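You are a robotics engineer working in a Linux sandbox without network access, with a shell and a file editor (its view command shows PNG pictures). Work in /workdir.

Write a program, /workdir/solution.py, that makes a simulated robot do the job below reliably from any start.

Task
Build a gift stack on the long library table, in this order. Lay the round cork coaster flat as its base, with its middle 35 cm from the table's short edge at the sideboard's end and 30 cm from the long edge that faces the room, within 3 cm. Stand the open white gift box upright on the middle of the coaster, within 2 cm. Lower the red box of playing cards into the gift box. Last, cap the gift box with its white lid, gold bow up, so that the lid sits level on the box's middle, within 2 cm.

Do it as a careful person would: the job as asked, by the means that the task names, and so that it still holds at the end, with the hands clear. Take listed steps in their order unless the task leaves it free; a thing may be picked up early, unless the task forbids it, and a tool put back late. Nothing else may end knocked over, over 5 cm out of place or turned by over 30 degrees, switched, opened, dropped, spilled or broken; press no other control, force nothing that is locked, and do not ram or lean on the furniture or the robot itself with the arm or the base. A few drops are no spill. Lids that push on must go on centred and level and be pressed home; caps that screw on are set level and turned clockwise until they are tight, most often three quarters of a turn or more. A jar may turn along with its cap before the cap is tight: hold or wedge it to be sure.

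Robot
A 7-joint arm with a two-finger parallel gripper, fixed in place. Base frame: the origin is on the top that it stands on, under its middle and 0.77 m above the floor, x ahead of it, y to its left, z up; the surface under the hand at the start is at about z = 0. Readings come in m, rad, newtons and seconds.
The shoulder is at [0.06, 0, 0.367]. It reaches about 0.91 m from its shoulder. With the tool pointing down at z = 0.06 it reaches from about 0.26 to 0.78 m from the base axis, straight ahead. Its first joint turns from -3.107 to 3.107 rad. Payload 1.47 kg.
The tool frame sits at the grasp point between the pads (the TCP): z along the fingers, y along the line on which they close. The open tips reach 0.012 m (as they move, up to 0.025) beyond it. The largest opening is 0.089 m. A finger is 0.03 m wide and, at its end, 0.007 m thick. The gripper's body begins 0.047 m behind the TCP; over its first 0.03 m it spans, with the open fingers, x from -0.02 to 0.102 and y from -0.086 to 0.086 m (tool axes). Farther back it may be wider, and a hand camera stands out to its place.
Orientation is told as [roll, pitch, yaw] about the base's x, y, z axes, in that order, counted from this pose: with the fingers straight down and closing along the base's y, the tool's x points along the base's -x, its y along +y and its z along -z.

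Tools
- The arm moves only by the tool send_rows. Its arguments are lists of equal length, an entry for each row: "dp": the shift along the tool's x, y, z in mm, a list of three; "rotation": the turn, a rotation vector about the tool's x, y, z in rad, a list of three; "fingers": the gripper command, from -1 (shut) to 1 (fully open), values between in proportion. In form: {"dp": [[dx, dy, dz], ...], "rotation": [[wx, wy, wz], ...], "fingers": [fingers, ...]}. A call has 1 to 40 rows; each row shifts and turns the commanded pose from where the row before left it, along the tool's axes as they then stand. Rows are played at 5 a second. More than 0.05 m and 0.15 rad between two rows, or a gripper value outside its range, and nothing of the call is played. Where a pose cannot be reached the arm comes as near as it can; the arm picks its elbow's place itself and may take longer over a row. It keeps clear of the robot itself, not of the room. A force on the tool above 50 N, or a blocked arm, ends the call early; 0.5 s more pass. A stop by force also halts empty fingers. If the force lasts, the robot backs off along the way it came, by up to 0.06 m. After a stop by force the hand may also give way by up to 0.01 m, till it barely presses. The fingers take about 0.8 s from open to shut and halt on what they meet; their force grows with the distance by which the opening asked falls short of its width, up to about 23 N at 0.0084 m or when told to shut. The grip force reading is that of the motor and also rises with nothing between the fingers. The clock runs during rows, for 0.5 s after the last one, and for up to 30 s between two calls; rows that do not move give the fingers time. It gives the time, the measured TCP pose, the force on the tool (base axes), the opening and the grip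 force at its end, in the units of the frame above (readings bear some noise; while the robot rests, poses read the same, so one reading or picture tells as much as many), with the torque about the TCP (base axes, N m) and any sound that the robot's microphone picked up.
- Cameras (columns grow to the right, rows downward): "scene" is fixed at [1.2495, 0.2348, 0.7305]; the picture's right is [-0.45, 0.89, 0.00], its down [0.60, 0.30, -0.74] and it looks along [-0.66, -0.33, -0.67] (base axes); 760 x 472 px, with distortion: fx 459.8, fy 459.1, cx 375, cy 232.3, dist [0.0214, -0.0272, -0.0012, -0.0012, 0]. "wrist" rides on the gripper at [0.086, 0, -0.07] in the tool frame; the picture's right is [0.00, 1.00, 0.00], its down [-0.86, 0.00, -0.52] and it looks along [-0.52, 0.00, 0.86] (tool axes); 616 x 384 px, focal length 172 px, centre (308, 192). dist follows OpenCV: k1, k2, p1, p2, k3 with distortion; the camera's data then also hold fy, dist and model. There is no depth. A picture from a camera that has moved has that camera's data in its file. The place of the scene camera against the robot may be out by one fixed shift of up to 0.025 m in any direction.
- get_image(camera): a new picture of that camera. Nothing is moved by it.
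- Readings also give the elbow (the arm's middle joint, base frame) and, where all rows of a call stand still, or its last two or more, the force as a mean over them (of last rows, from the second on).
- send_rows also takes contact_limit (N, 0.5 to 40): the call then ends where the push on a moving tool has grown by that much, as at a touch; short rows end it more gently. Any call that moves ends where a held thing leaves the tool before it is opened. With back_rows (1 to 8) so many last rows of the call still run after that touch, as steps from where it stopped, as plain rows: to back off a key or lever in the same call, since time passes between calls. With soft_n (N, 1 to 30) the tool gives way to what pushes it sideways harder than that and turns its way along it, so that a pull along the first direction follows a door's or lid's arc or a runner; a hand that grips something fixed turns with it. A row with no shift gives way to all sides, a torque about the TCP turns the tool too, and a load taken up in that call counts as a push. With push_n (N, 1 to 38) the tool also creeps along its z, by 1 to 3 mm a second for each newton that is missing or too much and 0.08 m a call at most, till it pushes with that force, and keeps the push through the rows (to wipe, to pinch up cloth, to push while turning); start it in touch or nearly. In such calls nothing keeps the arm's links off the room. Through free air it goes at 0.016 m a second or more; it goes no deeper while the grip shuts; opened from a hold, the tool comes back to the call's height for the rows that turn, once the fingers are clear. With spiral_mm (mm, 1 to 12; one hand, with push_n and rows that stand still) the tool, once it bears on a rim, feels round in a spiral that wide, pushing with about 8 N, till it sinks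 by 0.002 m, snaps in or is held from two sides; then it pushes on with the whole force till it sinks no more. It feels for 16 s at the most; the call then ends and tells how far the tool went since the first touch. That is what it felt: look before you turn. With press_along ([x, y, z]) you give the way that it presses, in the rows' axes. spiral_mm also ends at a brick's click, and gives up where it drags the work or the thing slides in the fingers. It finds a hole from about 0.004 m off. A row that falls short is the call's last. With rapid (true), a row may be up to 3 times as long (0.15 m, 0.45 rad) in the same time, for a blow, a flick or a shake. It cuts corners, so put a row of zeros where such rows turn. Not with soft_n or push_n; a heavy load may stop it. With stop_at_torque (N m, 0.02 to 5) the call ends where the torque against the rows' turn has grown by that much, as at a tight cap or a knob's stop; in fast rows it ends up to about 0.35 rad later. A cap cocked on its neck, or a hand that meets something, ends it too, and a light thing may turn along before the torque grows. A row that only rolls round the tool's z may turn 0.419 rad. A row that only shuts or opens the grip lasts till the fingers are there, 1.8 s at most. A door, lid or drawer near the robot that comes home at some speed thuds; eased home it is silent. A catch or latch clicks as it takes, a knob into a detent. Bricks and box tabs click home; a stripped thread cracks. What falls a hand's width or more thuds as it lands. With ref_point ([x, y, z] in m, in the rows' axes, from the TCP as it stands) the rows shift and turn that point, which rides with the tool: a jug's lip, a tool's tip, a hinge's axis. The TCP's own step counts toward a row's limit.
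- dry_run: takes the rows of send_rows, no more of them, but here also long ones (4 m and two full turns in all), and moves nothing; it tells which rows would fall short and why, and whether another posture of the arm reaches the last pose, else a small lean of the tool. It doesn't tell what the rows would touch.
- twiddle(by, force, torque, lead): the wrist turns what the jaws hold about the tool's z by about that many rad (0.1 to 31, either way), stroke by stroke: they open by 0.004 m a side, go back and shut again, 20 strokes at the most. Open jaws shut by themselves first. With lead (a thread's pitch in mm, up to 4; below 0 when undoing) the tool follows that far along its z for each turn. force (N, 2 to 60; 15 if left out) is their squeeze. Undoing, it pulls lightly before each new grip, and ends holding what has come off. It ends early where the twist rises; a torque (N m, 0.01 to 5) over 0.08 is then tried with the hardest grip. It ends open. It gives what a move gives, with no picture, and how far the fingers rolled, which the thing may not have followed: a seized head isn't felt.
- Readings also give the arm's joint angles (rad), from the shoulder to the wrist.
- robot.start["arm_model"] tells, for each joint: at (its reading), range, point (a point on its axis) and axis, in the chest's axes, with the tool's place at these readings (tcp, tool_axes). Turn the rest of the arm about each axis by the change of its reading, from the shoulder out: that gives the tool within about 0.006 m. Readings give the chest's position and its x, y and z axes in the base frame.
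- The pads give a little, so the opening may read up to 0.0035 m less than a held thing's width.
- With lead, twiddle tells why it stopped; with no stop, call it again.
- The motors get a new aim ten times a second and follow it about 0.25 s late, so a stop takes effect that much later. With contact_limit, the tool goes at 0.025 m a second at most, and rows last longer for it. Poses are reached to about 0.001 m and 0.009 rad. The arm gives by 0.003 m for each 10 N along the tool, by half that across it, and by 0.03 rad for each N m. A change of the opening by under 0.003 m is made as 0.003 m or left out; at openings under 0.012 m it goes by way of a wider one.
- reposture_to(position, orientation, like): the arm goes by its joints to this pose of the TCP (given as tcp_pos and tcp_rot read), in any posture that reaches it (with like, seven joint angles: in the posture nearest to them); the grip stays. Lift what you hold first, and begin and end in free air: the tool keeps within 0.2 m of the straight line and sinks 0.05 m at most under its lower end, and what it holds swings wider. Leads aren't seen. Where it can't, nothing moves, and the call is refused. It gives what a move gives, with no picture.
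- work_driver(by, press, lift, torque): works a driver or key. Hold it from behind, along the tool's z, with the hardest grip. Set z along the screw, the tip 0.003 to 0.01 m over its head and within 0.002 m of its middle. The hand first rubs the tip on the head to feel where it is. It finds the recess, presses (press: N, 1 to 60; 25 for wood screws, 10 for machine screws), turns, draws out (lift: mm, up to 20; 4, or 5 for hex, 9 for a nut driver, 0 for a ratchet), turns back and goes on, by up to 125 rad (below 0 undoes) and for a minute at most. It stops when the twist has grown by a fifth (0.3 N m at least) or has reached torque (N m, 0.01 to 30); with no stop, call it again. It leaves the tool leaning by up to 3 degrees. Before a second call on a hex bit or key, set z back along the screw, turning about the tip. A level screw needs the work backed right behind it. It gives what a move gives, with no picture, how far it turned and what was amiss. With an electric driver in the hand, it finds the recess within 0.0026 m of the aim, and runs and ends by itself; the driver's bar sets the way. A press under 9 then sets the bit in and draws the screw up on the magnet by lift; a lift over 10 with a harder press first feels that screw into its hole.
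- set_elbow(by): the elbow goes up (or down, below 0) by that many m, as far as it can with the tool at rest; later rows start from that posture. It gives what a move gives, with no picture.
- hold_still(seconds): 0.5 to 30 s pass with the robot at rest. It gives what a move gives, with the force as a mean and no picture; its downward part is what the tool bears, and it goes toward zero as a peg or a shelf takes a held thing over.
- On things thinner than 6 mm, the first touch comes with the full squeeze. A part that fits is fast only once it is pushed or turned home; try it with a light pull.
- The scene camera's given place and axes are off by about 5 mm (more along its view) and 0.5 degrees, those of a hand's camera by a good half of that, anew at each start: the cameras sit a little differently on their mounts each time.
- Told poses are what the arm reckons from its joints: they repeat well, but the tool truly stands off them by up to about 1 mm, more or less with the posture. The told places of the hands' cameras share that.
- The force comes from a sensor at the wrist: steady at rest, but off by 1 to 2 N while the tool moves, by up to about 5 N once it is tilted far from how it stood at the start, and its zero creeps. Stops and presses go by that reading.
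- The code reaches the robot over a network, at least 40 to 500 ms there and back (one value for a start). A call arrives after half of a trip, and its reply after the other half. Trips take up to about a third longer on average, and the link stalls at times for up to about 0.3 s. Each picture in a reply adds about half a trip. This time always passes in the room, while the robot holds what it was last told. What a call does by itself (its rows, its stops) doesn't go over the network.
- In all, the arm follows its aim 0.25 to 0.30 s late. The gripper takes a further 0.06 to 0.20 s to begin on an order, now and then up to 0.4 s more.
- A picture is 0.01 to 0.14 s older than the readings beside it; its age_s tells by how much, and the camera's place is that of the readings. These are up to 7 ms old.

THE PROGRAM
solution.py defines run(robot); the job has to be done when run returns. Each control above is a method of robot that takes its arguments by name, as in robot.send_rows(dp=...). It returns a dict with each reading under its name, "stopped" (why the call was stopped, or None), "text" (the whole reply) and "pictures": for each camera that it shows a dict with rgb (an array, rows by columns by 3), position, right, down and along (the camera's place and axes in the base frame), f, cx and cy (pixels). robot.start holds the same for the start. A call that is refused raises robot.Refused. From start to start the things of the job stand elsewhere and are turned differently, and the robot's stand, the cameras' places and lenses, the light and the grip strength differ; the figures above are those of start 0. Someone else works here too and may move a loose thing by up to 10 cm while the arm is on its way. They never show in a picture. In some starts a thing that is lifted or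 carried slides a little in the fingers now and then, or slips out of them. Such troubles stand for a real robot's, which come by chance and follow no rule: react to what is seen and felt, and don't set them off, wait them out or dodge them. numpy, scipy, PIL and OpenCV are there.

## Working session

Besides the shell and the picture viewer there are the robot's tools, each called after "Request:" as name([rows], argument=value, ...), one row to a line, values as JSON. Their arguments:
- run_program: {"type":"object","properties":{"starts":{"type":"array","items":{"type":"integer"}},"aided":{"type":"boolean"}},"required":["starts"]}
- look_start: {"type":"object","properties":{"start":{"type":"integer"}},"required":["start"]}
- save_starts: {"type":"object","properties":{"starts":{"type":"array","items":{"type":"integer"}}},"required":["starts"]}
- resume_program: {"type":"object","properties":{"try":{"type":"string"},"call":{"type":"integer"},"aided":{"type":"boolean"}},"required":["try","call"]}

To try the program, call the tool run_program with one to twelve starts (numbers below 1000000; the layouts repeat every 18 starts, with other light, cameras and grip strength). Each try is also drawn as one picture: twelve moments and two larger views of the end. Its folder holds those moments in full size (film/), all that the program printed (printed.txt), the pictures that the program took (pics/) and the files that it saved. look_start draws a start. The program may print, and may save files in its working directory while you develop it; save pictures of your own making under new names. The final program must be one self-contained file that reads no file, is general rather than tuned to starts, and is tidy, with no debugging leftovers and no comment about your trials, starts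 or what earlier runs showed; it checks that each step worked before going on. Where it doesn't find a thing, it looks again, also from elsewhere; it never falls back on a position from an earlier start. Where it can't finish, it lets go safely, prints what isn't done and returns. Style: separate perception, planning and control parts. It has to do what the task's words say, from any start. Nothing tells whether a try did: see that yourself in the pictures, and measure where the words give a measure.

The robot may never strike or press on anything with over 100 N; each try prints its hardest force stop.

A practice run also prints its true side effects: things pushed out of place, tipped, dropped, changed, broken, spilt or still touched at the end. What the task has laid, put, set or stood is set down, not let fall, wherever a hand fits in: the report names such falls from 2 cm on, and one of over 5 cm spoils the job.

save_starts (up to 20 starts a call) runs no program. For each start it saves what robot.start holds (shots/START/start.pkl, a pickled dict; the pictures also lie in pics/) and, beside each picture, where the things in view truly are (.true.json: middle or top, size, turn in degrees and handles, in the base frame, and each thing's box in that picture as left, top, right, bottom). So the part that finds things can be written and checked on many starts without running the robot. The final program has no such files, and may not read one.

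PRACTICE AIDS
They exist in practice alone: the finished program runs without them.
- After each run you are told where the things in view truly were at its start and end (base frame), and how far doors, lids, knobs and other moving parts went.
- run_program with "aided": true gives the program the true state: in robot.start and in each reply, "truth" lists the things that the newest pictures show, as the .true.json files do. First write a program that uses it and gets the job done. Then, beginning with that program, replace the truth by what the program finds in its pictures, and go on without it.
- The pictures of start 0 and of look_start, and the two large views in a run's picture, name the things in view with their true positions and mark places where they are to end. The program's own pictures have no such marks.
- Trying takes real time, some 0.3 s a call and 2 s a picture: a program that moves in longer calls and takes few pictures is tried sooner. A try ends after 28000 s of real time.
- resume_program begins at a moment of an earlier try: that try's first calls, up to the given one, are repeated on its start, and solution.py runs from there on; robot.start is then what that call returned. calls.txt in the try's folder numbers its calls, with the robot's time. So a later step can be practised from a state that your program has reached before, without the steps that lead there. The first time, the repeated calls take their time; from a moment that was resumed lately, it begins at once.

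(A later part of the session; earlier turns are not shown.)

```bash
cd /workdir; ls; ls dev dev/parts; wc -l dev/parts/*; cat dev/build.sh; cat dev/x_drop.py; cat dev/hooks.py
```

```text
dev
pics
runs
shots
solution.py
start0
dev:
build.sh
data.py
e1.py
e2.py
e3.py
e4.py
e5.py
e6.py
ed.py
explib.py
hooks.py
log.txt
parts
parts_v14
parts_v17
rp.py
show.sh
t_ba.py
t_ba2.py
t_find.py
t_hand.py
t_lay.py
t_odd.py
t_plan.py
t_table.py
t_white.py
v1.png
v1.py
v2.png
v2.py
vis.py
x1.py
x2.py
x_desc.py
x_drop.py

dev/parts:
00_head.py
10_perception.py
20_planning.py
30_control.py
  102 dev/parts/00_head.py
  562 dev/parts/10_perception.py
  362 dev/parts/20_planning.py
  413 dev/parts/30_control.py
 1439 total
#!/bin/bash
cd /workdir/dev; cat parts/*.py > /workdir/solution.py
[ "$1" = dev ] && cat hooks.py $2 >> /workdir/solution.py
python -c "import sys; sys.dont_write_bytecode=True; sys.path.insert(0,'/workdir'); import solution" && wc -l /workdir/solution.py
# practice only: let the cards and the lid go once near the rim, to get awkward poses to practise on
ROUNDS = 9
def experiment(job):
    rng = np.random.default_rng(int(job.arm.robot.start['pictures']['wrist']['rgb'].sum()) % 100000)
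    carry, todo = Job.carry, {CARDS: rng.uniform(0.05, 0.1), LID: rng.uniform(0.03, 0.13)}
    def dropping(self, hand, height=None):
        box = self.scene.poses.get(BOX)
        if self.load in todo and height and box and apart((hand @ self.held).position, box.position) < 0.02:
            now = (self.arm.pose @ self.held).position; off = todo.pop(self.load)
            carry(self, hand.shifted(off * direction(bearing(now - box.position))), height)
            self.arm.grip(WIDEST); _log('DROPPED', self.load.name, off)
            self.arm.rise(0.27); self.arm.shot(); t = _T.get(_NAMES[self.load]); _log('NOW', t and {k: t[k] for k in t if k not in ('name', 'box', 'size')}, 'box', box.position)
            raise Setback('dropped')
        carry(self, hand, height)
    Job.carry = dropping
    job.run()


# ---- dev hooks (never in the final program) ----
import pickle as _pickle, time as _time, traceback as _tb
np.set_printoptions(precision=1, suppress=True, linewidth=200)
_NAMES = {COASTER: 'coaster', BOX: 'gift box', CARDS: 'pack of cards', LID: 'box lid'}
_T = {}; _SHOTS = []; _J = [None]; _CALLS = [0]
def _err(shape, pose):
    t = _T.get(_NAMES[shape])
    if t is None: return f'{shape.name} at {pose.position*1000} yaw {np.degrees(pose.yaw):.1f} tilt {np.degrees(pose.tilt):.1f}'
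    mid = pose.apply(np.array([0, 0, shape.height / 2]))
    dy = np.degrees(wrap(pose.yaw - np.radians(t['yaw']), shape.period)) if shape.period else 0
    return f"{shape.name} err {(mid - t['centre'])*1000} {dy:.1f}d tilt {np.degrees(pose.tilt):.1f}/{t.get('tilt')}"
_F = open('log.txt', 'w', buffering=1); _print = print
def print(*a): _print(*a, file=_F)
def _log(*a): print(f"[{_J[0].arm.reading['clock']:.0f}s #{_CALLS[0]}]", *a)
class _Counter:
    def __init__(s, r): s._r = r
    def __getattr__(s, n):
        f = getattr(s._r, n)
        if n in ('start', 'Refused'): return f
        def g(*a, **k): _CALLS[0] += 1; return f(*a, **k)
        return g
def _wrap(cls, name, after):
    f = getattr(cls, name)
    def g(self, *a, **k):
        r = f(self, *a, **k); after(self, r, *a, **k); return r
    setattr(cls, name, g)
def _shot(self):
    r = self.robot.get_image(camera='wrist')
    for t in r.get('truth') or []: _T[t['name']] = t
    _SHOTS.append(dict(pic=r['pictures']['wrist'], pos=self.pose.position, rot=self.pose.rotation, truth=r.get('truth'), call=_CALLS[0], gap=self.gap))
    return r['pictures']['wrist'], self.pose
Arm.shot = _shot
def _played(self, r, path, **k):
    _log('   q', np.round(self.reading['joint angles'], 2).tolist(), self.pose.position * 1000, 'twist %.2f lean %.2f' % (twist(self.pose), np.arcsin(self.pose.rotation[2, 0])), 'gap', self.gap)
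    txt = self.reading['text']
    odd = [l for l in txt.split('\n') if 'sound' in l or 'reach' in l or 'hear' in l]
    if r or odd: _log('  stop', (r or '')[:70], 'z %.4f' % self.pose.position[2], 'F', self.reading['force'], 'M', self.reading['moment'], 'gap', self.gap, odd)
_wrap(Arm, 'play', _played)
def _surveyed(self, r):
    s = self.scene; t = _T.get('left part of the library table')
    g = '' if not (t and s.corner) else (s.goal - Pose.upright(flat(t['top']), np.radians(t['yaw'])).apply(np.array([-0.07, 0.1, 0]))) * 1000
    _log('SURVEY', ' | '.join(_err(k, p) for k, p in s.poses.items()), '| inside', s.cards_inside, 'goal', g if len(g) else s.corner and s.goal * 1000, 'shots', len(_SHOTS))
_wrap(Job, 'survey', _surveyed)
_wrap(Scene, 'follow', lambda self, r, shape, views: _log(' follow', _err(shape, self.poses[shape]), 'UNSEEN' if r is ORIGIN else ''))
_wrap(Job, 'measure_hold', lambda self, r: _log(' hold', _err(self.load, self.arm.pose @ self.held), 'in hand', self.held.position * 1000, 'gap', self.arm.gap))
_wrap(Job, 'lower', lambda self, r, hand: _log(' lowered', self.load.name, 'above %.1f' % (r * 1000)))
def _mv(m): return f"cost {m.cost:.2f} at {m.hand.position*1000} twist {twist(m.hand):.2f} lean {np.arcsin(m.hand.rotation[2,0]):.2f} open {m.opening*1000:.0f} blocker {m.blocker and m.blocker.name}"
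_wrap(Planner, 'push', lambda self, r: _log(' plan push', _mv(r), 'to', r.end.position * 1000))
_wrap(Planner, 'grasp', lambda self, r, shape, neat=False: _log(' plan grasp', shape.name, _mv(r), 'askew %.2f' % wrap(r.thing.yaw - self.scene.poses[shape].yaw)))
_wrap(Planner, 'onto_coaster', lambda self, r, held: _log(' plan onto coaster', _mv(r)))
_wrap(Planner, 'parking', lambda self, r, *a: _log(' plan parking', _mv(r)))
def run(robot):
    if 'scene' not in (robot.start.get('pictures') or {}): robot.start['pictures'] = robot.get_image(camera='scene')['pictures']
    _J[0] = job = Job(_Counter(robot)); t0 = _time.process_time()
    try: globals().get('experiment', Job.run)(job)
    except Exception: print('CRASH', _tb.format_exc()); _print('CRASH')
    m = job.scene.mount
    print('cpu %.0f' % (_time.process_time() - t0), 'clock', job.arm.reading['clock'], 'mount', m and m.position * 1000)
    for s in _SHOTS: s['pic'] = dict(s['pic'], rgb=cv2.imencode('.png', s['pic']['rgb'])[1])
    _pickle.dump(dict(shots=_SHOTS, wood=job.scene.wood, mount=m and (m.position, m.rotation), scene={k: v for k, v in robot.start['pictures']['scene'].items() if k != 'rgb'}), open('dev.pkl', 'wb'))
    _print(''.join(l[:110] + '\n' for l in open('log.txt').read().split('\n') if l[:4] in ('Setb', 'Not ', 'The '))[-600:], end='')
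_wrap(Planner, 'beside_box', lambda self, r, *a: _log(' plan beside', _mv(r)))
_wrap(Arm, 'swing_to', lambda self, r, t: _log('   q swung'))
_wrap(Planner, 'topple', lambda self, r, s: _log(' plan topple', s.name, _mv(r), 'to', r.end.position * 1000))
_wrap(Planner, 'turning_over', lambda self, r, *a: _log(' plan turn over', _mv(r)))
_wrap(Job, 'hook_on', lambda self, r, seat: _log(' hooked', r))
```

```bash
cd /workdir/dev; cat parts/00_head.py; cat parts/30_control.py
```

```text
"""Build a gift stack: coaster, gift box, playing cards, lid.

Perception  fits edge models of the things and of the table's corner to wrist-camera pictures.
Planning    picks pushes, grasps and paths that are in reach and keep clear of the clutter.
Control     carries them out with guarded moves, and checks each step before the next.
"""
import copy
from dataclasses import dataclass, replace
from itertools import product

import cv2
import numpy as np
from scipy.spatial.transform import Rotation

FROM_SHORT_EDGE = 0.35
FROM_LONG_EDGE = 0.30

UP = np.array([0.0, 0.0, 1.0])


class Setback(Exception):
    """A step did not go as planned; it may be tried again after a fresh look."""


# ----------------------------------------------------------------------------------------------
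# Geometry
# ----------------------------------------------------------------------------------------------

def wrap(angle, period=2 * np.pi):
    return (angle + period / 2) % period - period / 2


def ramp(value, low, high):
    return np.clip((value - low) / (high - low), 0.0, 1.0)


def flat(point):
    return np.array([point[0], point[1], 0.0])


def direction(angle):
    return np.array([np.cos(angle), np.sin(angle), 0.0])


def bearing(vector):
    return np.arctan2(vector[1], vector[0])


def apart(a, b):
    """Distance between two points, seen from above."""
    return float(np.hypot(a[0] - b[0], a[1] - b[1]))


def turn(vector):
    return Rotation.from_rotvec(vector).as_matrix()


def grid(*axes):
    return np.stack(np.meshgrid(*axes, indexing="ij"), -1).reshape(-1, len(axes))


@dataclass(frozen=True, eq=False)
class Pose:
    position: np.ndarray
    rotation: np.ndarray

    @classmethod
    def upright(cls, position, yaw=0.0):
        return cls(np.array(position, float), turn(yaw * UP))

    def __matmul__(self, other):
        return Pose(self.apply(other.position), self.rotation @ other.rotation)

    def inverse(self):
        return Pose(-self.position @ self.rotation, self.rotation.T)

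    def apply(self, points):
        return points @ self.rotation.T + self.position

    def shifted(self, offset):
        return Pose(self.position + offset, self.rotation)

    def angle_to(self, other):
        return float(Rotation.from_matrix(self.rotation.T @ other.rotation).magnitude())

    @property
    def yaw(self):
        return bearing(self.rotation[:, 0])

    @property
    def tilt(self):
        return float(np.arccos(np.clip(self.rotation[2, 2], -1.0, 1.0)))


def nudge(change):
    """The pose of a shift and a rotation vector, given in one row."""
    return Pose(change[:3], turn(change[3:]))


ORIGIN = nudge(np.zeros(6))


# ----------------------------------------------------------------------------------------------
# Control
# ----------------------------------------------------------------------------------------------

DOWNWARD = np.diag([-1.0, 1.0, -1.0])      # the tool's axes at an orientation of zero
ROWS_PER_CALL = 40
SETTLING_ROWS = 2
TOUCH = 3.0             # N
PRESS = 6.0             # N
ROUNDS = 24
GRIP_WIDTH = {BOX: WALL, CARDS: 2 * CARDS.half[0], LID: BOW_WIDTH}


class Arm:
    """Straight moves of the hand, each checked against the readings."""

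    def __init__(self, robot):
        self.robot = robot
        self.reading = robot.start
        self.opening = robot.start["finger_gap"]

    @property
    def pose(self):
        rotation = Rotation.from_euler("xyz", self.reading["tcp_rot"]).as_matrix() @ DOWNWARD
        return Pose(np.array(self.reading["tcp_pos"], float), rotation)

    @property
    def gap(self):
        return self.reading["finger_gap"]

    def shot(self):
        return self.robot.get_image(camera="wrist")["pictures"]["wrist"], self.pose

    def play(self, path, **options):
        """Moves through the poses; tells why the robot stopped short of the end, if it did."""
        rows = [before.inverse() @ after for before, after in zip([self.pose] + path, path)]
        for first in range(0, len(rows), ROWS_PER_CALL):
            batch = rows[first:first + ROWS_PER_CALL]
            try:
                self.reading = self.robot.send_rows(
                    dp=[(1000 * row.position).tolist() for row in batch],
                    rotation=[Rotation.from_matrix(row.rotation).as_rotvec().tolist() for row in batch],
                    fingers=[float(np.clip(2 * self.opening / WIDEST - 1, -1, 1))] * len(batch), **options)
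            except self.robot.Refused as refusal:
                raise Setback(f"the robot refused a move: {refusal}") from refusal
            if self.reading["stopped"]:
                return self.reading["stopped"]
        return None

    def path_to(self, target, step, eased):
        start_twist = twist(self.pose)
        if abs(start_twist) > 2.4:
            wrist = -self.reading["joint angles"][6]
            start_twist = wrist + wrap(start_twist - wrist)
        samples = blend(self.pose, target, np.linspace(0.0, 1.0, 9), start_twist)
        angle = sum(before.angle_to(after) for before, after in zip(samples, samples[1:]))
        count = max(np.linalg.norm(target.position - self.pose.position) / step, angle / min(8.0 * step, 0.135))
        shares = np.linspace(0.0, 1.0, int(count * (1.5 if eased else 1.0)) + 2)[1:]
        return blend(self.pose, target, shares ** 2 * (3 - 2 * shares) if eased else shares, start_twist)

    def is_at(self, target):
        return np.linalg.norm(self.pose.position - target.position) < 0.005 and self.pose.angle_to(target) < 0.04

    def check_arrival(self, target):
        if not self.is_at(target):
            raise Setback("the arm fell short of its aim")

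    def move(self, target, step=0.045):
        stopped = self.play(self.path_to(target, step, eased=True) + [target] * SETTLING_ROWS)
        if stopped:
            raise Setback(f"a move was stopped: {stopped}")
        self.check_arrival(target)

    def swing_to(self, target):
        """Goes to a pose high in free air, and into the plain posture there: elbow up and wrist not flipped."""
        if self.pose.position[2] < target.position[2] - 0.02:
            self.play(self.path_to(target, 0.045, eased=True))
        try:
            self.reading = self.robot.reposture_to(
                position=target.position.tolist(),
                orientation=Rotation.from_matrix(target.rotation @ DOWNWARD).as_euler("xyz").tolist(),
                like=[float(azimuth(target.position)), 0.0, 0.0, 1.7, 0.0, 1.0, float(-twist(target))])
        except self.robot.Refused as refusal:
            print(f"The arm keeps its posture: {refusal}")
        self.move(target)

    def feel(self, target, step=0.004, force=TOUCH):
        """Moves till the hand touches something; tells how far from the target it then is."""
        if self.play(self.path_to(target, step, eased=False), contact_limit=force):
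            return float(np.linalg.norm(target.position - self.pose.position))
        self.check_arrival(target)
        return 0.0

    def grip(self, opening):
        self.opening = opening
        self.play([self.pose] * 2)

    def rise(self, height):
        if self.pose.position[2] < height - 0.003:
            self.move(at_height(self.pose, height), step=0.03)


class Job:
    def __init__(self, robot):
        self.arm = Arm(robot)
        self.scene = Scene(robot.start["pictures"]["scene"])
        self.planner = Planner(self.scene)
        self.load = None        # the thing in the fingers
        self.held = None        # its pose in the tool's frame
        self.width = None       # its width between the fingers
        self.taken_at = None    # the hand's pose when it was gripped
        self.clearing = set()   # the things that are to be put aside in this round
        self.steps = (("the coaster is not at its place", self.coaster_laid, self.lay_coaster),
                      ("the gift box is not on the coaster", self.box_stood, self.stand_box),
                      ("the cards are not in the gift box", self.cards_inserted, self.insert_cards),
                      ("the lid is not on the gift box", self.box_capped, self.cap_box))

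    def run(self):
        for rounds_left in range(ROUNDS, -1, -1):
            self.clearing.clear()
            try:
                self.survey()
                action = next((action for _, done, action in self.steps if not done()), None)
                if action is None:
                    print("The gift stack is built.")
                    return
                if rounds_left:
                    action()
            except Setback as setback:
                print(f"Setback: {setback}.")
                self.let_go()
        print("Not done: " + "; ".join(fault for fault, done, _ in self.steps if not done()) + ".")

    # What is done so far

    def near(self, shape, other, tolerance):
        poses = self.scene.poses
        return shape in poses and other in poses and apart(poses[shape].position, poses[other].position) < tolerance

    def coaster_laid(self):
        coaster = self.scene.poses.get(COASTER)
        tolerance = 0.02 if self.box_stood() else 0.01
        return bool(coaster and self.scene.corner) and apart(coaster.position, self.scene.goal) < tolerance

    def box_stood(self):
        return self.near(BOX, COASTER, 0.015 if self.scene.cards_inside else 0.009)

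    def cards_inserted(self):
        return self.scene.cards_inside

    def box_capped(self):
        if not self.near(LID, BOX, 0.012):
            return False
        lid, box = self.scene.poses[LID], self.scene.poses[BOX]
        return lid.position[2] - box.position[2] < LID_SEAT + 0.008 and lid.tilt < 0.06

    # Looking

    def survey(self):
        """Looks over the table from above, and from more places if something is missing."""
        earlier, shots = dict(self.scene.poses), []
        self.arm.opening = 0.014
        self.arm.rise(HOVER)
        for wider in (False, True):
            for station in survey_stations(self.scene.focus, wider):
                self.arm.swing_to(station)
                shots.append(self.arm.shot())
            self.scene.take_in(shots, earlier)
            if self.scene.complete:
                return

    def require(self, *shapes):
        if self.scene.corner is None:
            raise Setback("the table's corner is not in sight")
        for shape in shapes:
            if shape not in self.scene.poses:
                raise Setback(f"the {shape.name} is not in sight")

    def look(self):
        return self.scene.view(*self.arm.shot())

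    def check_hold(self):
        if not self.holds():
            raise Setback(f"the {self.load.name} is not in the fingers")

    def holds(self):
        return max(self.width - 0.006, self.width / 2) < self.arm.gap < self.width + 0.005

    def measure_hold(self):
        """Sees how the load sits in the fingers now."""
        self.check_hold()
        self.held = find_in_hand(self.load, self.look(), self.arm.pose, self.held)

    # Handling

    def come_down(self, shape, plan):
        """Brings the open hand into a planned pose at a thing, looking at the thing on the way.

        Gives the move as corrected by the looks, or None if another thing had to be put aside first.
        """
        for _ in range(4):
            move = plan()
            if move.blocker:
                return self.put_aside(move.blocker)
            self.arm.opening = move.opening
            self.arm.move(at_height(move.hand, HOVER))
            for above in (0.05, 0.0):
                move = self.corrected(shape, move)
                if move:
                    self.reach_down(move, above)
            if self.corrected(shape, move):
                return move
            self.arm.rise(HOVER)
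        raise Setback(f"the {shape.name} does not stay put")

    def corrected(self, shape, move):
        """The move as a new look at its thing corrects it, or None if that has been moved."""
        if move is None:
            return None
        shift = self.scene.follow(shape, [self.look()])
        hand = shift @ move.hand
        if apart(hand.position, move.hand.position) > 0.008 or hand.angle_to(move.hand) > 0.1:
            return None
        return replace(move, hand=hand, thing=move.thing and shift @ move.thing)

    def reach_down(self, move, above):
        try:
            self.arm.move(at_height(move.hand, self.arm.pose.position[2]))
            if self.arm.feel(move.hand.shifted(above * UP), step=0.005) > 0.003:
                raise Setback("the hand met something on its way down")
        except Setback:
            self.planner.failed.append(move.hand)
            raise

    def push(self, shape, plan):
        move = self.come_down(shape, plan)
        if move:
            stopped = self.arm.feel(move.end, step=0.005, force=PRESS) > 0.005
            back = direction(bearing(move.hand.position - move.end.position))
            self.arm.move(self.arm.pose.shifted(0.006 * back + 0.01 * UP), step=0.01)
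            self.arm.rise(HOVER)
            if stopped:
                self.planner.failed.append(move.hand)
                raise Setback(f"the {shape.name} met something on its way")

    def pick(self, shape, neat=False):
        """Takes a thing that lies as it should, or else rights it; tells whether it is in the fingers then."""
        tilt = self.scene.poses[shape].tilt
        if tilt < STEEP:
            return self.take(shape, GRIP_WIDTH[shape], neat)
        if tilt < OVERTURNED:
            self.push(shape, lambda: self.planner.topple(shape))
        elif self.take(shape, WALL):
            self.turn_over()
        return False

    def turn_over(self):
        landing = self.planner.turning_over(self.held, self.arm.pose @ self.held)
        self.carry(landing.hand, 0.15)
        self.lower(landing.hand)
        self.arm.grip(landing.opening)
        self.load = None
        self.arm.move(self.arm.pose @ Pose.upright(-0.08 * UP), step=0.01)
        self.arm.rise(HOVER)

    def take(self, shape, width, neat=False):
        """Grips a thing and lifts it a little; tells whether it got to that."""
        move = self.come_down(shape, lambda: self.planner.grasp(shape, neat))
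        if move is None:
            return False
        self.arm.grip(0.0)
        self.load, self.width, self.taken_at = shape, width, self.arm.pose
        self.held = self.arm.pose.inverse() @ move.thing
        if not self.holds():
            self.planner.failed.append(move.hand)
            self.release(move.opening)
            raise Setback(f"the fingers missed the {shape.name}")
        del self.scene.poses[shape]
        gripped = self.held
        self.arm.move(self.arm.pose.shifted(0.025 * UP), step=0.01)
        self.measure_hold()
        if self.held.position[2] - gripped.position[2] > 0.008:
            raise Setback(f"the {shape.name} slid down in the fingers")
        return True

    def underside(self, hand):
        """The height of the load's lowest corner at a hand pose."""
        return (hand @ self.held).apply(self.load.corners)[:, 2].min()

    def with_load_at(self, hand, height):
        return hand.shifted((height - self.underside(hand)) * UP)

    def carry(self, hand, height=None):
        """Lifts the load to that height, or just clear of what lies between, and takes it over the hand pose."""
        height = height or self.planner.carry_height(self.load, self.held, self.arm.pose, hand)
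        height = max(height, self.underside(self.arm.pose))
        for target in (self.with_load_at(self.arm.pose, height), self.with_load_at(hand, height)):
            if not self.arm.is_at(target):
                self.arm.move(target, step=0.03)
                self.check_hold()

    def line_up(self, target):
        """Corrects for how the load sits in the fingers; gives the hand pose that puts it at the target."""
        height = (self.arm.pose @ self.held).position[2]
        for _ in range(3):
            before = self.held
            self.measure_hold()
            hand = target @ self.held.inverse()
            self.arm.move(hand.shifted((height - target.position[2]) * UP), step=0.015)
            if np.linalg.norm(self.held.position - before.position) < 0.002 and self.held.angle_to(before) < 0.02:
                break
        return hand

    def lower(self, hand):
        """Lowers the load till it is borne; tells how far above the hand pose that was."""
        if self.arm.pose.position[2] < hand.position[2] + 0.016 or not self.arm.feel(hand.shifted(0.012 * UP)):
            self.arm.feel(hand.shifted(-0.008 * UP), step=0.002)
        self.check_hold()
        return self.arm.pose.position[2] - hand.position[2]

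    def release(self, opening=None):
        self.arm.grip(opening or (GRIP_WIDTH[CARDS] + 0.006 if self.load is CARDS else 0.04))
        self.load = None
        self.arm.move(self.arm.pose.shifted(0.03 * UP), step=0.015)
        self.arm.rise(HOVER)

    def set_down(self, landing):
        """Carries the load low over the table to a landing and leaves it there."""
        shape = self.load
        self.carry(landing.hand)
        if self.lower(self.line_up(landing.thing)) > 0.01:
            self.planner.uneven.append(landing.thing.position)
            self.arm.rise(self.arm.pose.position[2] + 0.02)
            raise Setback(f"the {shape.name} came down on something")
        self.scene.poses[shape] = self.arm.pose @ self.held
        self.release()

    def put_aside(self, shape):
        if shape in self.clearing:
            raise Setback(f"the {shape.name} is hemmed in")
        self.clearing.add(shape)
        if self.pick(shape):
            self.set_down(self.planner.parking(shape, self.held, self.arm.pose @ self.held))

    def fit_to_box(self, tolerance):
        """Lowers the load into or onto the box, lining it up anew if it meets the rim."""
        shape = self.load
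        for _ in range(4):
            over_rim = self.scene.poses[BOX].position[2] + BOX.height + 0.02
            beside = self.planner.beside_box(shape, self.held, self.arm.pose @ self.held, over_rim)
            self.carry(beside.hand)
            self.carry(beside.hand, over_rim)
            self.scene.follow(BOX, [self.look().past(shape, self.arm.pose @ self.held)])
            landing = self.planner.onto_box(shape, self.held)
            self.carry(landing.hand, over_rim)
            hand = self.line_up(landing.thing)
            if (shape is CARDS or self.hook_on(landing.thing)) and self.lower(hand) < tolerance:
                return
        raise Setback(f"the {shape.name} keeps meeting the rim of the gift box")

    def hook_on(self, seat):
        """Works the lid's skirt over the rim; tells whether that went without a stop."""
        above, *way = (pose @ self.held.inverse() for pose in hooking_poses(seat))
        self.arm.move(above, step=0.015)
        return all(self.arm.feel(hand, step=0.002, force=PRESS) < 0.002 for hand in way)

    def let_go(self):
        """Sets what the hand still holds back where it was, or else down on the spot, and takes the hand clear."""
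        try:
            if self.load and self.holds():
                self.carry(self.taken_at)
        except Setback as setback:
            print(f"Setback: {setback}.")
        try:
            if self.load and self.holds():
                self.arm.feel(self.with_load_at(self.arm.pose, -0.02), step=0.003)
            if self.load:
                self.release()
            self.arm.rise(HOVER)
        except Setback as setback:
            print(f"Setback: {setback}.")

    # The steps

    def lay_coaster(self):
        self.require(COASTER)
        self.push(COASTER, self.planner.push)

    def stand_box(self):
        self.require(BOX)
        grasp = self.planner.grasp(BOX)
        blocker = self.planner.onto_coaster(grasp.hand.inverse() @ grasp.thing).blocker
        if blocker:
            self.put_aside(blocker)
        elif self.pick(BOX):
            self.set_down(self.planner.onto_coaster(self.held))

    def insert_cards(self):
        self.require(CARDS)
        if self.pick(CARDS, neat=True):
            self.fit_to_box(0.012)
            self.release()

    def cap_box(self):
        self.require(LID)
        if self.pick(LID, neat=True):
            self.fit_to_box(0.006)
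            self.arm.feel(self.arm.pose.shifted(-0.005 * UP), step=0.001, force=PRESS)
            self.release()


def run(robot):
    Job(robot).run()
```

```bash
cd /workdir/dev; cat parts/20_planning.py
```

```text
# ----------------------------------------------------------------------------------------------
# Planning
# ----------------------------------------------------------------------------------------------

SHOULDER = np.array([0.06, 0.0, 0.367])
WIDEST = 0.0888
FINGER_HALF = 0.015
HOVER = 0.21            # the hand's height while it travels empty
MARGIN = 0.02           # the room that a plan would like to leave around hand and load
STEEP = 0.5             # tilted by more than this, a thing is not grasped as it lies
OVERTURNED = 2.6        # tilted by more than this, the lid lies on its bow
FLIP = (1.2, -1.0)      # the hand's lean before and after it turns the lid over
FORK = 0.055            # the opening at which both finger tips bear on the coaster's rim


def hand_pose(position, heading, lean=0.0):
    """Fingers down and camera toward heading, with the finger tips leaning that way by lean."""
    return Pose(np.array(position, float), turn(heading * UP) @ turn([0.0, -lean, 0.0]) @ np.diag([1.0, -1.0, -1.0]))


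def azimuth(point):
    return bearing(point - SHOULDER)


def heading_of(hand):
    return bearing(hand.rotation[:, 1]) + np.pi / 2


def twist(hand):
    """How far the camera is turned from pointing away from the robot."""
    return wrap(heading_of(hand) - azimuth(hand.position))


def at_height(pose, height):
    return pose.shifted((height - pose.position[2]) * UP)


def blend(start, end, shares, start_twist=None):
    """Poses on the straight way between two hand poses; the wrist never turns through its limit."""
    first = azimuth(start.position) + (twist(start) if start_twist is None else start_twist)
    last = azimuth(start.position) + wrap(azimuth(end.position) - azimuth(start.position)) + twist(end)
    tilt = turn(-first * UP) @ start.rotation
    retilt = Rotation.from_matrix(tilt.T @ turn(-last * UP) @ end.rotation).as_rotvec()
    return [Pose(start.position + share * (end.position - start.position),
                 turn((first + share * (last - first)) * UP) @ tilt @ turn(share * retilt)) for share in shares]


def in_reach(hand):
    axis = hand.rotation[:, 2]
    wrist = hand.position - 0.247 * axis - SHOULDER
    along = wrist @ axis
    stretch = np.hypot(along, np.linalg.norm(wrist - along * axis) - 0.076)
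    return stretch < 0.642 and np.hypot(*wrist[:2]) > 0.21 and abs(twist(hand)) < 2.1


def tip_length(opening):
    """How far the finger tips reach beyond the grasp point."""
    return float(np.interp(opening, [0.0, 0.022, 0.044, 0.067, 0.078, 0.089],
                           [0.0246, 0.0254, 0.024, 0.0199, 0.0165, 0.0125]))


def hand_points(opening):
    """Points on the outside of the hand, in the tool's frame."""
    pad, tip, knuckle = opening / 2, tip_length(opening), 0.054 + 0.37 * opening
    finger = [(pad, tip), (pad + 0.007, tip), (pad + 0.013, 0.0), (pad + 0.014, -0.025),
              (pad + 0.028, -0.048), (knuckle, -0.07), (knuckle, -0.09)]
    ring = np.array([0.05 * direction(angle) for angle in np.arange(8) * np.pi / 4])
    return np.vstack([grid((-FINGER_HALF, FINGER_HALF), (-y, y), [z]) for y, z in finger] + [
        grid((-0.025, 0.025), (-0.052, 0.0, 0.052), (-0.05, -0.1)),
        grid((0.05, 0.078, 0.105), (-0.02, 0.02), (-0.07, -0.11)),
        grid([-0.055], (-0.025, 0.025), (-0.09, -0.14)),
        *(ring - back * UP for back in (0.14, 0.18, 0.22, 0.27))])


def outline_points(shape):
    return np.vstack([shape.edges.point[::3], shape.corners]) if shape.period else shape.edges.point[::3]


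@dataclass(frozen=True, eq=False)
class Move:
    """A hand pose to come down into, with what speaks against it."""
    hand: Pose
    opening: float
    cost: float
    blocker: Shape = None   # a thing of the job that is in the way
    thing: Pose = None      # where the move's thing is meant to be then
    end: Pose = None        # where the hand goes from there, in a push


def cheapest(moves, what):
    moves = [move for move in moves if move is not None]
    if not moves:
        raise Setback(f"{what} is out of reach")
    return min(moves, key=lambda move: move.cost)


def survey_stations(focus, wider):
    """Hand poses that look down on the work area, from above it and from both sides."""
    middle, radius = azimuth(focus), np.clip(apart(focus, SHOULDER), 0.5, 0.58)
    stations = [(0.0, radius - 0.04, 0.0, 0.5), (-0.45, radius, -1.5, 0.0), (0.3, radius, 1.5, 0.0)]
    if wider:
        stations = [(0.6, 0.5, 0.0, 0.5), (0.3, 0.42, 0.0, 0.0), (-0.3, 0.42, 0.0, 0.0),
                    (-0.25, 0.72, 0.0, 0.5), (0.15, 0.72, 0.0, 0.5)]
    return [hand_pose(flat(SHOULDER) + out * direction(middle + swing) + 0.36 * UP, middle + swing + spin, lean)
            for swing, out, spin, lean in stations]


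def hooking_poses(seat):
    """The lid's way onto the box, which leaves it too little play to come straight down.

    Tilted, it dips one corner beside that of the box, draws it in, and is laid level with the walls in touch.
    """
    out = max((direction((quarter + 0.5) * np.pi / 2) for quarter in range(4)),
              key=lambda diagonal: seat.rotation @ diagonal @ direction(azimuth(seat.position)))
    corner = np.sqrt(2) * LID_INSIDE * out
    return [seat @ Pose(corner + aside * out + (BOX.height - LID_SEAT - dip) * UP, turn(tilt * np.cross(UP, out)))
            @ Pose.upright(-corner)
            for tilt, aside, dip in ((0.15, 0.007, -0.01), (0.15, 0.007, 0.008), (0.15, -0.0045, 0.008),
                                     (0.0, -0.007, 0.009), (0.0, 0.0, 0.011))]


class Planner:
    def __init__(self, scene):
        self.scene = scene
        self.failed = []    # hand poses that could not be reached or gave no hold
        self.uneven = []    # places where a load came down on something

    def crowding(self, points, things):
        """The cost of points that come near the things or the clutter, and the thing they would hit."""
        room = self.scene.free.room(points)
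        unproved = (0.3 * ramp(room, MARGIN, 0.0) ** 2 + ramp(room, 0.005, 0.0)) * ramp(points[:, 2], 0.22, 0.12)
        gaps = {shape: shape.distance(pose.inverse().apply(points)).min() for shape, pose in things.items()}
        nearest = min(gaps, key=gaps.get, default=None)
        cost = unproved.sum() + sum(4.0 * max(1.0 - gap / MARGIN, 0.0) ** 2 for gap in gaps.values())
        return cost, nearest if nearest and gaps[nearest] < 0.004 else None

    def others(self, *shapes):
        return {shape: pose for shape, pose in self.scene.poses.items() if shape not in (*shapes, COASTER)}

    def rate(self, hand, opening, dislike, things, load=None, **extras):
        """The move down into a hand pose, or None if it is out of reach."""
        if not (in_reach(hand) and in_reach(at_height(hand, HOVER))):
            return None
        points = hand.apply(hand_points(opening))
        points = np.vstack([points, points + 0.04 * UP] + ([] if load is None else [load]))
        cost, blocker = self.crowding(points, things)
        tried = sum(np.linalg.norm(hand.position - other.position) < 0.012 and hand.angle_to(other) < 0.2
                    for other in self.failed)
        sideways = hand.rotation[:, 2] @ direction(azimuth(hand.position) + np.pi / 2)
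        strain = 0.15 * twist(hand) ** 2 + 4.0 * sideways ** 2
        return Move(hand, opening, cost + dislike + strain + 2.0 * tried, blocker, **extras)

    # Pushing the coaster

    def strokes(self, start, end):
        """Ways to push the coaster from start to end with the two finger tips."""
        way = direction(bearing(end - start))
        lead = np.sqrt(COASTER.radius ** 2 - (FORK / 2) ** 2)
        travel = flat(end - start) + 0.014 * way
        for sense, lean in product((1, -1), (0.0, 0.15, 0.3, 0.45)):
            hand = hand_pose(flat(start) - (lead + 0.014) * way + 0.0018 * UP, bearing(sense * way), -sense * lean)
            hand = hand @ Pose.upright([-sense * FINGER_HALF, 0.0, -tip_length(FORK)])
            last = hand.shifted(travel)
            if in_reach(last) and in_reach(at_height(last, HOVER)):
                sweep = np.vstack([hand.apply(hand_points(FORK)), flat(start) + outline_points(COASTER)])
                load = np.vstack([sweep + share * travel for share in np.linspace(0.1, 1.0, 10)])
                yield self.rate(hand, FORK, 2.0 * lean + 0.3 * (sense < 0), self.others(), load, end=last)

    def push(self):
        """The next push toward the goal: the straight one, or the first of two."""
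        start, goal = self.scene.poses[COASTER].position, self.scene.goal
        moves = [move for move in self.strokes(start, goal) if move]
        if min((move.cost for move in moves), default=np.inf) > 3.0:
            for angle, length in product(np.arange(16) * np.pi / 8, (0.05, 0.1)):
                via = start + length * direction(angle)
                onward = [move for move in self.strokes(via, goal) if move and not move.blocker]
                if onward and self.on_table(via, 0.06):
                    rest = 2.0 + min(move.cost for move in onward)
                    moves += [replace(move, cost=move.cost + rest) for move in self.strokes(start, via) if move]
        return cheapest(moves, "the coaster")

    # Making a thing fall flat

    def topple(self, shape):
        """A push with shut fingers: across a thing that stands on edge, or along the foot of one that leans."""
        pose, things = self.scene.poses[shape], self.others(shape)
        corners, middle, face = pose.apply(shape.corners), pose.apply(shape.middle), pose.rotation[:, 2]
        back, top = -direction(bearing(face)), corners[:, 2].max()
        if abs(face[2]) < 0.1:
            options = [(sense * back, top - 0.015, 0.04, 0.0) for sense in ((1, -1) if shape is CARDS else (1,))]
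        else:
            options = [(sense * np.cross(UP, back), share * top, 0.15, 1.0)
                       for sense in (1, -1) for share in (0.15, 0.35)]
        moves = []
        for (way, height, length, slant), quarter, lean in product(options, range(4), (-0.3, 0.0, 0.3, 0.6)):
            level = middle + slant * (height - middle[2]) * (UP - face[2] * face) / (1 - face[2] ** 2)
            behind = ((middle - corners) @ way).max() + 0.05
            hand = hand_pose(flat(level) - behind * way + height * UP, bearing(way) + quarter * np.pi / 2, lean)
            hand = hand @ Pose.upright(-tip_length(0.0) * UP)
            last = hand.shifted((0.05 + length) * way)
            fingers = hand.apply(hand_points(0.0))
            if in_reach(last) and self.on_table(last.position + shape.radius * way, 0.05):
                load = np.vstack([fingers + share * (last.position - hand.position) for share in np.linspace(0, 1, 8)])
                ahead = corners + (length + shape.radius / 2) * way
                dislike = abs(lean) + 0.2 * self.crowding(ahead, things)[0] + self.crowding(fingers, {shape: pose})[0]
                moves.append(self.rate(hand, 0.0, dislike, things, load, end=last))
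        return replace(cheapest(moves, f"the {shape.name}"), blocker=None)

    # Grasping

    @staticmethod
    def box_holds():
        """(hand in the thing's frame, opening, dislike, how far the fingers will turn the thing)"""
        for side, sense, lean, slide in product(range(4), (1, -1), (0.0, 0.15, 0.3, 0.5, 0.7), (0.0, -0.025)):
            out = direction(side * np.pi / 2)
            heading = bearing(out) + sense * np.pi / 2
            grip = (BOX.half[0] - WALL / 2) * out + slide * direction(heading) + (BOX.height - 0.008) * UP
            yield hand_pose(grip, heading, lean), 0.04, 4.0 * lean ** 2 + 30 * abs(slide), 0.0

    @staticmethod
    def card_holds(neat):
        leans, slides = ((0.0,), (0.0,)) if neat else ((-0.3, 0.0, 0.3, 0.6), (-0.025, 0.0, 0.025))
        for sense, lean, slide, opening in product((1, -1), leans, slides, (WIDEST, 0.078)):
            grip = slide * direction(np.pi / 2) + (0.026 + 0.002 * abs(lean)) * UP
            yield (hand_pose(grip, sense * np.pi / 2, lean), opening,
                   abs(lean) + 20 * abs(slide) + 40 * (WIDEST - opening), 0.0)

    @staticmethod
    def lid_holds(neat):
        leans, slides = ((0.0, 0.12, 0.24, 0.36), (0.0,)) if neat else (np.arange(7) * 0.15, (0.0, -0.014, -0.028))
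        for flip, askew, lean, slide in product((0.0, np.pi), np.linspace(-0.9, 0.9, 13), leans, slides):
            opening = 0.028 + BOW_WIDTH / np.cos(askew) + 2 * FINGER_HALF * abs(np.tan(askew))
            height = LID_TOP + 0.0025 + tip_length(BOW_WIDTH) * np.cos(lean) + FINGER_HALF * np.sin(lean)
            grip = slide * direction(BOW_SKEW + flip) + height * UP
            yield (hand_pose(grip, BOW_SKEW + flip + askew, lean), min(opening, WIDEST),
                   3.0 * lean ** 2 + 25 * abs(slide) + 1.5 * abs(askew), askew)

    @staticmethod
    def skirt_holds():
        overturned = nudge(np.array([0.0, 0.0, 0.0, np.pi, 0.0, 0.0]))
        for side, sense in product(range(4), (1, -1)):
            out = direction(side * np.pi / 2)
            heading = bearing(out) + sense * np.pi / 2
            grip = (LID.half[0] - WALL / 2) * out - 0.026 * direction(heading) + 0.007 * UP
            yield overturned @ hand_pose(grip, heading, FLIP[0]), 0.036, 0.0, 0.0

    def grasps(self, shape, pose, neat, things):
        if shape is LID:
            holds = self.skirt_holds() if pose.tilt > OVERTURNED else self.lid_holds(neat)
        else:
            holds = self.box_holds() if shape is BOX else self.card_holds(neat)
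        for hold, opening, dislike, askew in holds:
            swing = Pose.upright(hold.position, askew) @ Pose.upright(-hold.position)
            move = self.rate(pose @ hold, opening, dislike, things, thing=pose @ swing)
            if move:
                yield move

    def grasp(self, shape, neat=False):
        """The best hold on a thing. A neat hold is one with which the cards or the lid can be fitted to the box;
        where that is much worse than any hold, the thing is named as being in its own way."""
        pose, things = self.scene.poses[shape], self.others(shape)
        best = cheapest(self.grasps(shape, pose, False, things), f"the {shape.name}")
        if not neat:
            return best
        moves = [move for move in self.grasps(shape, pose, True, things) if not move.blocker]
        return cheapest(moves + [replace(best, cost=best.cost + 3.0, blocker=shape)], f"the {shape.name}")

    # Setting down

    def landing(self, shape, held, target, things, dislike=0.0):
        opening = WIDEST if shape is CARDS else 0.04
        outline = target.apply(outline_points(shape))
        load = np.vstack([outline + height * UP for height in (0.0, 0.05, 0.1)])
        return self.rate(target @ held.inverse(), opening, dislike, things, load, thing=target)

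    def onto_coaster(self, held):
        """The box on the coaster, turned so that it leaves the most room to take the cards."""
        middle = flat(self.scene.poses[COASTER].position) + COASTER.height * UP
        moves = []
        for yaw in np.arange(24) * np.pi / 12:
            move = self.landing(BOX, held, Pose.upright(middle, yaw), self.others(BOX))
            if move and CARDS in self.scene.poses and apart(self.scene.poses[CARDS].position, middle) < 0.22:
                later = min(self.grasps(CARDS, self.scene.poses[CARDS], True, {BOX: move.thing}),
                            key=lambda grasp: grasp.cost, default=None)
                if later:
                    move = replace(move, cost=move.cost + later.cost, blocker=CARDS if later.blocker else move.blocker)
            moves.append(move)
        return cheapest(moves, "the coaster")

    def onto_box(self, shape, held):
        """The cards across the box's floor, where the hand fits in, or the lid on its rim."""
        height, yaw = (BOX_FLOOR, np.pi / 4) if shape is CARDS else (LID_SEAT, 0.0)
        box = Pose.upright(self.scene.poses[BOX].position, self.scene.poses[BOX].yaw)
        targets = [box @ Pose.upright(height * UP, yaw + quarter * np.pi / 2) for quarter in range(4)]
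        return cheapest([self.landing(shape, held, target, self.others(shape, BOX)) for target in targets],
                        "the gift box")

    def beside_box(self, shape, held, now, over_rim):
        """A place next to the box where the load can be raised to its rim and the camera sees past the load."""
        seat = self.onto_box(shape, held)
        ahead = heading_of(seat.hand)
        moves = []
        for angle in np.arange(16) * np.pi / 8:
            spot = flat(seat.thing.position) + (BOX.radius + shape.radius + 0.02) * direction(ahead + angle)
            target = Pose(spot, seat.thing.rotation)
            if self.on_table(spot, shape.radius / 2) and in_reach(target.shifted(over_rim * UP) @ held.inverse()):
                dislike = 8.0 * apart(spot, now.position) + 2.0 * np.cos(angle) ** 2
                moves.append(self.landing(shape, held, target, self.others(shape), dislike))
        return cheapest(moves, "the side of the gift box")

    def on_table(self, point, inset):
        return (self.scene.corner.inverse().apply(point)[:2] < -inset).all()

    def spots(self, shape, now):
        """Places on the table, disliked as far as they are from now or in the way of the stack and the coaster."""
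        goal = self.scene.goal
        coaster = self.scene.poses.get(COASTER, Pose.upright(goal)).position
        behind = 0.08 * direction(bearing(coaster - goal)) * (apart(coaster, goal) > 0.01)
        lane = np.linspace(coaster + behind, goal, 8)
        for out, swing in product(np.arange(0.36, 0.75, 0.03), np.arange(-0.84, 0.85, 0.06)):
            spot = flat(SHOULDER) + out * direction(azimuth(goal) + swing)
            if self.on_table(spot, shape.radius + 0.01):
                squeeze = max(0.21 - min(apart(spot, point) for point in lane), 0.0)
                uneven = sum(apart(spot, place) < 0.1 for place in self.uneven)
                yield spot, 3.0 * apart(spot, now.position) + 60 * squeeze + 6.0 * uneven

    def turning_over(self, held, now):
        """Where to stand the lid on its edge, tilted so far that it falls flat with its bow up."""
        moves = []
        for (spot, dislike), spin in product(self.spots(LID, now), (-0.8, -0.4, 0.0, 0.4, 0.8)):
            hand = hand_pose(spot, azimuth(spot) + spin, FLIP[1])
            hand = hand.shifted(-(hand @ held).apply(LID.corners)[:, 2].min() * UP)
            fallen = Pose.upright(spot, heading_of(hand)).apply(1.3 * outline_points(LID))
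            moves.append(self.rate(hand, 0.036, dislike, self.others(LID), fallen, thing=hand @ held))
        return cheapest(moves, "a free place")

    def parking(self, shape, held, now):
        """The best free place, counting how well the thing can be taken from there again."""
        landings = [self.landing(shape, held, Pose.upright(spot, now.yaw + spin), self.others(shape),
                                 dislike + 0.2 * abs(spin))
                    for spot, dislike in self.spots(shape, now)
                    for spin in (0.0, -twist(Pose.upright(spot, now.yaw) @ held.inverse()))]
        moves = []
        for move in sorted(filter(None, landings), key=lambda move: move.cost):
            if moves and move.cost > min(other.cost for other in moves):
                break
            again = [grasp.cost for grasp in self.grasps(shape, move.thing, True, self.others(shape))]
            if again:
                moves.append(replace(move, cost=move.cost + min(again)))
        return cheapest(moves, "a free place")

    def carry_height(self, shape, held, start, end):
        """The least height of the load's underside at which it passes everything between two hand poses."""
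        points = np.vstack([hand_points(WIDEST), held.apply(outline_points(shape))])
        for height in (0.03, 0.08):
            ends = [hand.shifted((height - (hand @ held).position[2]) * UP) for hand in (start, end)]
            sweep = np.vstack([hand.apply(points) for hand in blend(*ends, np.linspace(0.0, 1.0, 12))])
            if self.crowding(sweep, self.others(shape))[0] < 2.0:
                return height
        return 0.13
```

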